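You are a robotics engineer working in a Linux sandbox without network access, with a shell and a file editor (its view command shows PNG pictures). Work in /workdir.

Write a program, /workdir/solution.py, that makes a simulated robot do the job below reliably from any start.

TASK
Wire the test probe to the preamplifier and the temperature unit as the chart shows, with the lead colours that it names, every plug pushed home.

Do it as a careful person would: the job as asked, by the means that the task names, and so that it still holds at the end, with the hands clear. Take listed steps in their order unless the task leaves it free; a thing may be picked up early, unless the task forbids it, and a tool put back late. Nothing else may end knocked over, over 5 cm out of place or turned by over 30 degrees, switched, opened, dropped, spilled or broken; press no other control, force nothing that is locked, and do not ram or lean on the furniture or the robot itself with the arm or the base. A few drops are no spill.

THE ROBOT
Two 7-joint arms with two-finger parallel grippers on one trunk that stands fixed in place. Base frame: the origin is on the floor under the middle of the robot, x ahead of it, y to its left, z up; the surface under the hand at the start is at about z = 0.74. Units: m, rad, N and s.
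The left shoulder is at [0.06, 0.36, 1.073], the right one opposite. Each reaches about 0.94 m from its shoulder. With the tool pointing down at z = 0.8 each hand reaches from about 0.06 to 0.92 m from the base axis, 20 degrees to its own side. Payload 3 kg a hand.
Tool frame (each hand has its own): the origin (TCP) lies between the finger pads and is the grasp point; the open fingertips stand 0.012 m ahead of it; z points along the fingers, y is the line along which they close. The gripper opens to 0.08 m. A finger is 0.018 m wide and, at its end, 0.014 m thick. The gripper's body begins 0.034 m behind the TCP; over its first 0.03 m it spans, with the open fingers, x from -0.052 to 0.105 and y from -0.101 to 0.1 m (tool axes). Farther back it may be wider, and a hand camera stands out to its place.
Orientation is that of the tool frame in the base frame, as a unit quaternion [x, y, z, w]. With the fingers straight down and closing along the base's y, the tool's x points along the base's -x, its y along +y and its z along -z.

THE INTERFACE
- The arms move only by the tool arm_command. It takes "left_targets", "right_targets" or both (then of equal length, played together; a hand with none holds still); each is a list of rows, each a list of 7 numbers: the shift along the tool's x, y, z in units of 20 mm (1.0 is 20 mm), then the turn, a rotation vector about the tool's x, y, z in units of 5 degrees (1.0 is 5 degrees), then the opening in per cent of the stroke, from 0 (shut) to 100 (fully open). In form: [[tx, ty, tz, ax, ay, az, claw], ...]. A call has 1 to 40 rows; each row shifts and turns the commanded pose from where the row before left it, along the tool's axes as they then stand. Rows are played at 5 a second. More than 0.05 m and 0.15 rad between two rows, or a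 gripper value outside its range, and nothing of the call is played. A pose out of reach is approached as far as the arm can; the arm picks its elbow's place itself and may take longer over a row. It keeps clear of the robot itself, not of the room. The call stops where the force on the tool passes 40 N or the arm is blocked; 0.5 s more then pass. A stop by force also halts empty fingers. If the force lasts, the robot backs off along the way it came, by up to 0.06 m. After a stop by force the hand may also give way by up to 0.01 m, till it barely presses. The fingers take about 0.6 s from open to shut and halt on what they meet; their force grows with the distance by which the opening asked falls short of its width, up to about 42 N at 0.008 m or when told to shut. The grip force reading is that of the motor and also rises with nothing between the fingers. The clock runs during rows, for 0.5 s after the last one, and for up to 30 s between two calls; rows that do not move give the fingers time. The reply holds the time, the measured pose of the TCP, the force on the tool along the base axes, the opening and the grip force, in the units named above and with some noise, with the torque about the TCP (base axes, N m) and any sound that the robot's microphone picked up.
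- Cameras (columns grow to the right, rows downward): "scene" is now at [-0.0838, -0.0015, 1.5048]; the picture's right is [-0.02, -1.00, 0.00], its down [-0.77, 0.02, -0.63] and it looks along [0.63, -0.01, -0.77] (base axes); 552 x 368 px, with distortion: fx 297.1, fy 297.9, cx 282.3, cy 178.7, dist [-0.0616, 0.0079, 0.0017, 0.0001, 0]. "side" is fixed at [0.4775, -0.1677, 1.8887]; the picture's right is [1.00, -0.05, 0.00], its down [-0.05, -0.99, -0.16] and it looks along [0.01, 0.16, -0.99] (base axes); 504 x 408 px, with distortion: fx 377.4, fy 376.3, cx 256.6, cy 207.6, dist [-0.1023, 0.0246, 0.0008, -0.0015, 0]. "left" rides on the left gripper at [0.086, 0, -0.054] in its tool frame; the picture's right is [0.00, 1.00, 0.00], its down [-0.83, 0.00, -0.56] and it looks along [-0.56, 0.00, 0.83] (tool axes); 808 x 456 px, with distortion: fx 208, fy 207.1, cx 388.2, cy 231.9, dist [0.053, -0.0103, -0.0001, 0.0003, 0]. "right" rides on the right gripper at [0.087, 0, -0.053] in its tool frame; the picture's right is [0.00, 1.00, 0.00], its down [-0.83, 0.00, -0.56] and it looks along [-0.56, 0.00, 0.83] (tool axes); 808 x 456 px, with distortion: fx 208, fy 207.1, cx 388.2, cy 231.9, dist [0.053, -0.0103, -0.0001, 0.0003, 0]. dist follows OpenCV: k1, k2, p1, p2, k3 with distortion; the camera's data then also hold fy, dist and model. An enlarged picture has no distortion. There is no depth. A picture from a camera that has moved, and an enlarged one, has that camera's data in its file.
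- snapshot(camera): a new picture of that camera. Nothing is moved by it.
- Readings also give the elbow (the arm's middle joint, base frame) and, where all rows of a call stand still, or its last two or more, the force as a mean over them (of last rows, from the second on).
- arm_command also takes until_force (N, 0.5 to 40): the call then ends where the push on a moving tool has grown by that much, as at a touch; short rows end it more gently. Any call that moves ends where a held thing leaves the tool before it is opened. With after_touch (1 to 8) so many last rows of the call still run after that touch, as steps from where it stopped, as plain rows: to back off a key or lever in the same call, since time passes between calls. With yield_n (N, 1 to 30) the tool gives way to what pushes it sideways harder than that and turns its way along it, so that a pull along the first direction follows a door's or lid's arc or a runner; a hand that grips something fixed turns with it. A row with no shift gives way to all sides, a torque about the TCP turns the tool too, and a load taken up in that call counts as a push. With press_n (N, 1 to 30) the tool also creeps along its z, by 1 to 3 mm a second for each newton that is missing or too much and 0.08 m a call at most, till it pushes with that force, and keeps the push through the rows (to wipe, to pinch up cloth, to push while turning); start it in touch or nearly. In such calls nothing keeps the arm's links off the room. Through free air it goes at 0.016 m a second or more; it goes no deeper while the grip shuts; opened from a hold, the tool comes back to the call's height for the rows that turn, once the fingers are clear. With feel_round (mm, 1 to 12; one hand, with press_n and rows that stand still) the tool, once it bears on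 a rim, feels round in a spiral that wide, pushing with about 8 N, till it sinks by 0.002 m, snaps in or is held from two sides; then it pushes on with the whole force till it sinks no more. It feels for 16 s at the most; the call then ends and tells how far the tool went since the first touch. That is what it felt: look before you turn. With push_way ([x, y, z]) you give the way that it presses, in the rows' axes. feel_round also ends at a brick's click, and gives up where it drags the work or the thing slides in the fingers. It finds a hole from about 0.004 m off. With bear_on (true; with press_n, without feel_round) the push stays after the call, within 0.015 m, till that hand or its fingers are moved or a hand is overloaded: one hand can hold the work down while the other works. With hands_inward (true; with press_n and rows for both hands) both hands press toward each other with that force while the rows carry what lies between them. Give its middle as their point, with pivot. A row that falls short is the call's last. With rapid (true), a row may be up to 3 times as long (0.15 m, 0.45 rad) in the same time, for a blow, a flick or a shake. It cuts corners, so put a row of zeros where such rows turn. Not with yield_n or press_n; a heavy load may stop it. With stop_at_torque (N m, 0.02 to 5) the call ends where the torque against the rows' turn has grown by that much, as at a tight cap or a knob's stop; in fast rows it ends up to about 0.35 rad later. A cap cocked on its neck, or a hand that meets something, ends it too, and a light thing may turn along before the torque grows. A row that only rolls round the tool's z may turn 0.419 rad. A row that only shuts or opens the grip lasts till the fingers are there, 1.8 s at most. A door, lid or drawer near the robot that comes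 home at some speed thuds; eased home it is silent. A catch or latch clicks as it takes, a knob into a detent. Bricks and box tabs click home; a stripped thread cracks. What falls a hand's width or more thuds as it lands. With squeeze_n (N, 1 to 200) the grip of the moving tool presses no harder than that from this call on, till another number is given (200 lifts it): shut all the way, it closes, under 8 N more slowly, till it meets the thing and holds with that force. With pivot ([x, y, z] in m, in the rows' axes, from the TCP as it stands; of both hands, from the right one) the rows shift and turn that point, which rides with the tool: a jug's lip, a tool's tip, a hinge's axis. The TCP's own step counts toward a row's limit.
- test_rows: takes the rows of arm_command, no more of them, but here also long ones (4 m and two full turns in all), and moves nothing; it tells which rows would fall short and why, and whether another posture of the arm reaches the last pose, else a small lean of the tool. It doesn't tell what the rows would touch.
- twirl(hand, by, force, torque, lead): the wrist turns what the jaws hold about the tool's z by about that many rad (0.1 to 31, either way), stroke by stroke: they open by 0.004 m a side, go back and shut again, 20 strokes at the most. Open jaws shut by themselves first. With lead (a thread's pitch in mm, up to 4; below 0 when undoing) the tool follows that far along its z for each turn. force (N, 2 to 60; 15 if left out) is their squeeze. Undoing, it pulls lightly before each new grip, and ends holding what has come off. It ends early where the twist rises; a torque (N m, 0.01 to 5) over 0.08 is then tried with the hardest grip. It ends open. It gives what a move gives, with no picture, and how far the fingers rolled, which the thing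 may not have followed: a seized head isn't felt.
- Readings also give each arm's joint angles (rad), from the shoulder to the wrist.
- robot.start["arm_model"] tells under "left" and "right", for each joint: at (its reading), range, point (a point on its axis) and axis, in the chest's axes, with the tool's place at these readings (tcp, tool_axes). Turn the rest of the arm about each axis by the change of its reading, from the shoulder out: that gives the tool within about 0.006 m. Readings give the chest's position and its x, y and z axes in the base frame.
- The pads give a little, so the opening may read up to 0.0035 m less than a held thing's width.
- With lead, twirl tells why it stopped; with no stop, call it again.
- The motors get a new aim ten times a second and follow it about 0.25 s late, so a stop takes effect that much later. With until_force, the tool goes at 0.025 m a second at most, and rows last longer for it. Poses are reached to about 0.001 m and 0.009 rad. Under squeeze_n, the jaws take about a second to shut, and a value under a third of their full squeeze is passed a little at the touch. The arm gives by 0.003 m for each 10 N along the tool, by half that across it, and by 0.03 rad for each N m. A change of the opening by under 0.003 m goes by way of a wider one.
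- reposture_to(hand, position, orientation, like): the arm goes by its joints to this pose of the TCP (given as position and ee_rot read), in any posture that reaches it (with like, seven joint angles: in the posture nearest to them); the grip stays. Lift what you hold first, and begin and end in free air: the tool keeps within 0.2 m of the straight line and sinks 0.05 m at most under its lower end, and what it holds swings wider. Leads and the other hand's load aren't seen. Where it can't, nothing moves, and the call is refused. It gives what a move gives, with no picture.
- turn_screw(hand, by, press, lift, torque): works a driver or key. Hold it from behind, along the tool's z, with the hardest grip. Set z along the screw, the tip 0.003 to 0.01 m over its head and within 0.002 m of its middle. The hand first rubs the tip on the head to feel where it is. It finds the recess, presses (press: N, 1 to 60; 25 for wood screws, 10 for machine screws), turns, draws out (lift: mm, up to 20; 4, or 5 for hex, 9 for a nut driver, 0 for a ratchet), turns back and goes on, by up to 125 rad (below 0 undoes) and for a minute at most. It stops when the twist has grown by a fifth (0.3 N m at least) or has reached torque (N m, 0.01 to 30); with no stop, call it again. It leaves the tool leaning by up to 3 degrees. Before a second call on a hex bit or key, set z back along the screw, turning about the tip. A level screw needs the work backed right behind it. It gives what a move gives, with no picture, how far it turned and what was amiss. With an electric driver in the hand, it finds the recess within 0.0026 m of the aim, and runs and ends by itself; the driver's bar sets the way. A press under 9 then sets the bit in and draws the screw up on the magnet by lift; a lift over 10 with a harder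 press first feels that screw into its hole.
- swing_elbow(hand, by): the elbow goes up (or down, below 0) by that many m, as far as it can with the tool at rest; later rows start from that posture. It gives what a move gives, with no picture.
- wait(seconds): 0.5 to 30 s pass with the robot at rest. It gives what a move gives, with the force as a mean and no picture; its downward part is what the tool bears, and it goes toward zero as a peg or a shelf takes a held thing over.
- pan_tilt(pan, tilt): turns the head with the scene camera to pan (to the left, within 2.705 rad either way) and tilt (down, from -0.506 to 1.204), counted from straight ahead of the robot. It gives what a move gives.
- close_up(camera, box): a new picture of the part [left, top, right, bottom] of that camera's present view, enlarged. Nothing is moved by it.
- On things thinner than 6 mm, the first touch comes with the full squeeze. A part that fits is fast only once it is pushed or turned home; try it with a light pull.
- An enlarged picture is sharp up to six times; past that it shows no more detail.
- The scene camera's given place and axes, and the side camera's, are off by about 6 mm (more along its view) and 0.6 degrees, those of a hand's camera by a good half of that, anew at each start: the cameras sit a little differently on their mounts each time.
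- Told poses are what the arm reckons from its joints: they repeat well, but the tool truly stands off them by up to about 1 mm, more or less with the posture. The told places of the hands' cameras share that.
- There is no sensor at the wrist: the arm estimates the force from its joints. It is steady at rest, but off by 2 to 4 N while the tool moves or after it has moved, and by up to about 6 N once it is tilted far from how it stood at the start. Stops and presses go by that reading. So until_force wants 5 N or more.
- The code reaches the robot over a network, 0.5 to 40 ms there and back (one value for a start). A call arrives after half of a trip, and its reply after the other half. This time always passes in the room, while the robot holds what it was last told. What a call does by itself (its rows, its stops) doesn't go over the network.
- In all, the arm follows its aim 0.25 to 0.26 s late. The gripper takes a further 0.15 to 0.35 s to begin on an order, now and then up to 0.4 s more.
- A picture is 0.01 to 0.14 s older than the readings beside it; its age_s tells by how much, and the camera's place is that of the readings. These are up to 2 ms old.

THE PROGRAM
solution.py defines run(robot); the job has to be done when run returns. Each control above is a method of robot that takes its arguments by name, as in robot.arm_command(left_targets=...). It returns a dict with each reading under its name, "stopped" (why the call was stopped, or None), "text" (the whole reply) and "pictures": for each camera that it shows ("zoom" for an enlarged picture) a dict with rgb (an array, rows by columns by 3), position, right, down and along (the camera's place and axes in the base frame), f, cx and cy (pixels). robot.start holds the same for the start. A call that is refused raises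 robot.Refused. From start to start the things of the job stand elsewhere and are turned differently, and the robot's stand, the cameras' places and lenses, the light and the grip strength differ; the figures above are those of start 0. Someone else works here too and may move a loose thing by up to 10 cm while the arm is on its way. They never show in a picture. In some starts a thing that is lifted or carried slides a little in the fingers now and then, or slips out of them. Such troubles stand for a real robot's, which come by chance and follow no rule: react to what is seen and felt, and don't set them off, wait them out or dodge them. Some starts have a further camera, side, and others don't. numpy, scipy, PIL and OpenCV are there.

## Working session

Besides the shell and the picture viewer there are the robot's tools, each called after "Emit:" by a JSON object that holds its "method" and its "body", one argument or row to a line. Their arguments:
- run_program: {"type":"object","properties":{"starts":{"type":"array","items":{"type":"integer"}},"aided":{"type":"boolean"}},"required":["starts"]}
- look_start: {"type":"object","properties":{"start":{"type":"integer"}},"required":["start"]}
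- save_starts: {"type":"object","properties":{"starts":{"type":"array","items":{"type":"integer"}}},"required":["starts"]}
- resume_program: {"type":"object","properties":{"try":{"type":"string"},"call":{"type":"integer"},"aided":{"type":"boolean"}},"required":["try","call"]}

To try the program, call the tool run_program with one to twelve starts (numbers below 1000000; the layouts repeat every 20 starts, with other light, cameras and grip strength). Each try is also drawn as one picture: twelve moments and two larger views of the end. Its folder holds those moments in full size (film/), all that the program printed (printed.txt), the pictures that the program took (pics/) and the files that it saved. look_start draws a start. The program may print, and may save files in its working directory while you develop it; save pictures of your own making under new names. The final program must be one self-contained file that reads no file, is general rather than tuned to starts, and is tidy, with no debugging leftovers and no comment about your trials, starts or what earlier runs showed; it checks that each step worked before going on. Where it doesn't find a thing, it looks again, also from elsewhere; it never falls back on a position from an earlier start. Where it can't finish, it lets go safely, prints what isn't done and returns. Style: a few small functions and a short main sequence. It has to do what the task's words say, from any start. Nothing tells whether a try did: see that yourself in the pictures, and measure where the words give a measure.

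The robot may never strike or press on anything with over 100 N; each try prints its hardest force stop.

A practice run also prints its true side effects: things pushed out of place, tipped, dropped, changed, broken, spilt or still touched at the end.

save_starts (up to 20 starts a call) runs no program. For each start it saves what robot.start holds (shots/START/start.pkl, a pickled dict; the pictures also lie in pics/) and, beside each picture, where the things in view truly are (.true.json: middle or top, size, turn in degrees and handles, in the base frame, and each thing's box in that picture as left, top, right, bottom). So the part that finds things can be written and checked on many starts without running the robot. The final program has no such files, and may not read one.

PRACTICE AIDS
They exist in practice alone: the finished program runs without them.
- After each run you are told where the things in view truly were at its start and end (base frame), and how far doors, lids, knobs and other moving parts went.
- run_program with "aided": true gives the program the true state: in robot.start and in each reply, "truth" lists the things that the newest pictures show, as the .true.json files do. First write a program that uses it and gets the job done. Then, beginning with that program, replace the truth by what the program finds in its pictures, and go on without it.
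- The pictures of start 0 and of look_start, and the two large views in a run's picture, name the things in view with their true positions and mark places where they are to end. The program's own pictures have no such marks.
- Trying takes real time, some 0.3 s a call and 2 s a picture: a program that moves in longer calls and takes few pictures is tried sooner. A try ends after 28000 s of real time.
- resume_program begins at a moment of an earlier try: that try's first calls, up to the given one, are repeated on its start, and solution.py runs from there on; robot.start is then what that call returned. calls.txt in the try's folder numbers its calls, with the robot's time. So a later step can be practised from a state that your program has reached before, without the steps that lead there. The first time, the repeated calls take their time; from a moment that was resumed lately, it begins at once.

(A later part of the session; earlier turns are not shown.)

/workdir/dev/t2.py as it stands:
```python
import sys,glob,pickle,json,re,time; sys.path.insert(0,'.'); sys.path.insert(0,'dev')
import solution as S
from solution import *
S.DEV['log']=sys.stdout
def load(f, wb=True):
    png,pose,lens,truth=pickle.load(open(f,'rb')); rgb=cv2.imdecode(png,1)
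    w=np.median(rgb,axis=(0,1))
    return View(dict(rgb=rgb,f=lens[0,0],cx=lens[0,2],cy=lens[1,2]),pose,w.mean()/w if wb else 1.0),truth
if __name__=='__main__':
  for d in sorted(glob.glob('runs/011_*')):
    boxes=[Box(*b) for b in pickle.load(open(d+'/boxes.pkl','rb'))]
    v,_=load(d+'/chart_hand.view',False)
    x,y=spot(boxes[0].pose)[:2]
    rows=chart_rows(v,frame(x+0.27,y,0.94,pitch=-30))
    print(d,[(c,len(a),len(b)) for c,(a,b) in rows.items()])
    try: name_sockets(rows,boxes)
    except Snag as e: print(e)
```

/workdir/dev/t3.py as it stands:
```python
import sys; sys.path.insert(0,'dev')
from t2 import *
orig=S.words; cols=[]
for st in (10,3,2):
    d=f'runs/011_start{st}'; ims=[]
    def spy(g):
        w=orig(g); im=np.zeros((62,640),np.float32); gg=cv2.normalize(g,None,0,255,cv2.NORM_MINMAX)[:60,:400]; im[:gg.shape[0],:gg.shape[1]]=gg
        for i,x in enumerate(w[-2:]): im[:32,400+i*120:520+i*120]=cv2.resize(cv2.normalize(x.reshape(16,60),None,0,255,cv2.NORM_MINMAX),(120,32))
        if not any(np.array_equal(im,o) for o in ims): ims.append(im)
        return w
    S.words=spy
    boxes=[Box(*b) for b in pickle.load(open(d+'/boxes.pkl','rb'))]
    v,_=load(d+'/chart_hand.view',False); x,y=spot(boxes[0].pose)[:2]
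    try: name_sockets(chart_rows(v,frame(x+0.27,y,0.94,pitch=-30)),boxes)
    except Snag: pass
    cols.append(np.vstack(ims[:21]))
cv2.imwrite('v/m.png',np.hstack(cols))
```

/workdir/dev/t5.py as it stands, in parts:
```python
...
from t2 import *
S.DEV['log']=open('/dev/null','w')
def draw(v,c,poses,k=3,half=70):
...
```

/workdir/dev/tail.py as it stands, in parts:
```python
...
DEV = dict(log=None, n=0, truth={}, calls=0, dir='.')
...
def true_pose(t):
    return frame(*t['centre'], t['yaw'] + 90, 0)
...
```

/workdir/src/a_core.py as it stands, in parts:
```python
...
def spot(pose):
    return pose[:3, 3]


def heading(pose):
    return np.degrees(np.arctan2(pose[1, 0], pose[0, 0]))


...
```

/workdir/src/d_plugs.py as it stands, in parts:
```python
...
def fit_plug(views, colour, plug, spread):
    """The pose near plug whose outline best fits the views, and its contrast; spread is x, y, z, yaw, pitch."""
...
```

View /workdir/v/m.png

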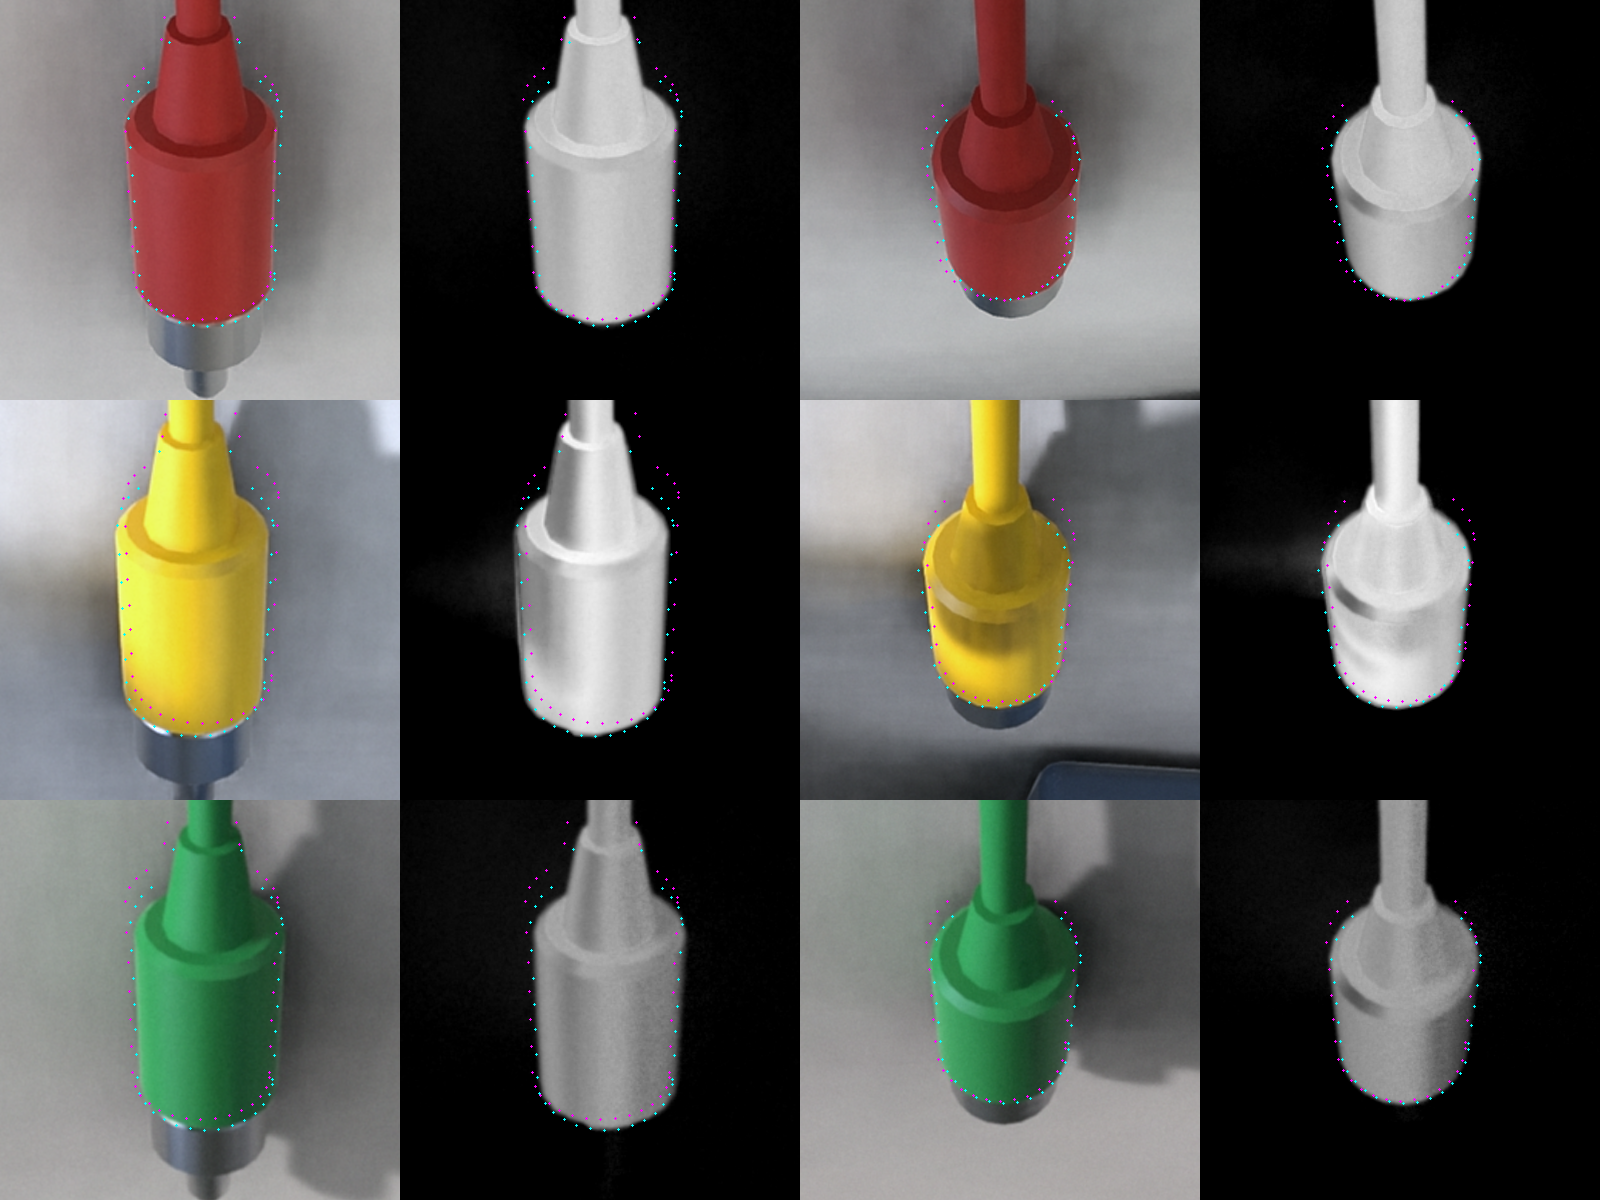

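```bash
cd /workdir; cat > dev/t6.py <<'E'
import sys; sys.path.insert(0,'dev')
from t2 import *
S.DEV['log']=open('/dev/null','w')
def err(T,p):
    e=inv(T)@p; return np.array([*(spot(e)*1000),heading(e),np.degrees(np.arcsin(e[2,0]))])
data=[]
for f in sorted(glob.glob('runs/011_*/plug_*_0.view'))[::2]:
    (v0,(t,)),(v1,_)=load(f),load(f.replace('_0.view','_1.view')); data.append((v0,v1,t['name'].split()[0],true_pose(t)))
for S.REAR,S.FRONT,S.RADIUS in [(r,f,R) for r,f in ((-.0145,.007),(-.0135,.007),(-.0125,.007),(-.0135,.006),(-.0135,.0078)) for R in (.008,.0078)]:
    E=[]
    for v0,v1,c,T in data:
        p,sc=fit_plug([v0,v1],c,T,[0.002,0.001,0.002,2,4]); E.append([*err(T,p),sc*10])
    E=np.array(E); print(S.REAR,S.FRONT,S.RADIUS,'mean',E.mean(0).round(2),'std',E.std(0).round(2))
E
python3 dev/t6.py; sed -i 's/x.reshape(16,60)/x.reshape(41,121)/; s/for st in (10,3,2)/for st in (10,2)/; s/ims\[:21\]/ims[:8]+ims[13:18]/' dev/t3.py; python3 dev/t3.py > /dev/null 2>&1
```

```text
-0.0145 0.007 0.008 mean [ 0.15 -0.01  0.39 -0.21 -5.21  4.06] std [1.26 0.61 0.61 0.46 1.25 0.62]
-0.0145 0.007 0.0078 mean [ 0.1  -0.    0.56 -0.19 -2.93  4.12] std [1.24 0.6  0.62 0.53 1.32 0.62]
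-0.0135 0.007 0.008 mean [ 0.08 -0.01  0.23 -0.18 -1.83  4.15] std [1.22 0.6  0.6  0.52 1.41 0.63]
-0.0135 0.007 0.0078 mean [ 0.01 -0.01  0.41 -0.16  0.75  4.17] std [1.26 0.61 0.63 0.59 1.6  0.62]
-0.0125 0.007 0.008 mean [-0.11 -0.01  0.14 -0.17  1.58  4.14] std [1.22 0.61 0.62 0.57 1.6  0.62]
-0.0125 0.007 0.0078 mean [-0.23 -0.01  0.36 -0.18  4.08  4.1 ] std [1.24 0.61 0.6  0.65 1.58 0.61]
-0.0135 0.006 0.008 mean [ 0.89 -0.01  0.17 -0.17  1.58  4.14] std [1.22 0.61 0.59 0.58 1.6  0.62]
-0.0135 0.006 0.0078 mean [ 0.76 -0.01  0.43 -0.18  4.07  4.1 ] std [1.23 0.61 0.58 0.65 1.59 0.61]
-0.0135 0.0078 0.008 mean [-0.65 -0.01  0.41 -0.19 -4.55  4.08] std [1.25 0.6  0.62 0.5  1.3  0.62]
-0.0135 0.0078 0.0078 mean [-0.7  -0.    0.55 -0.19 -2.17  4.14] std [1.22 0.6  0.63 0.53 1.3  0.62]
```

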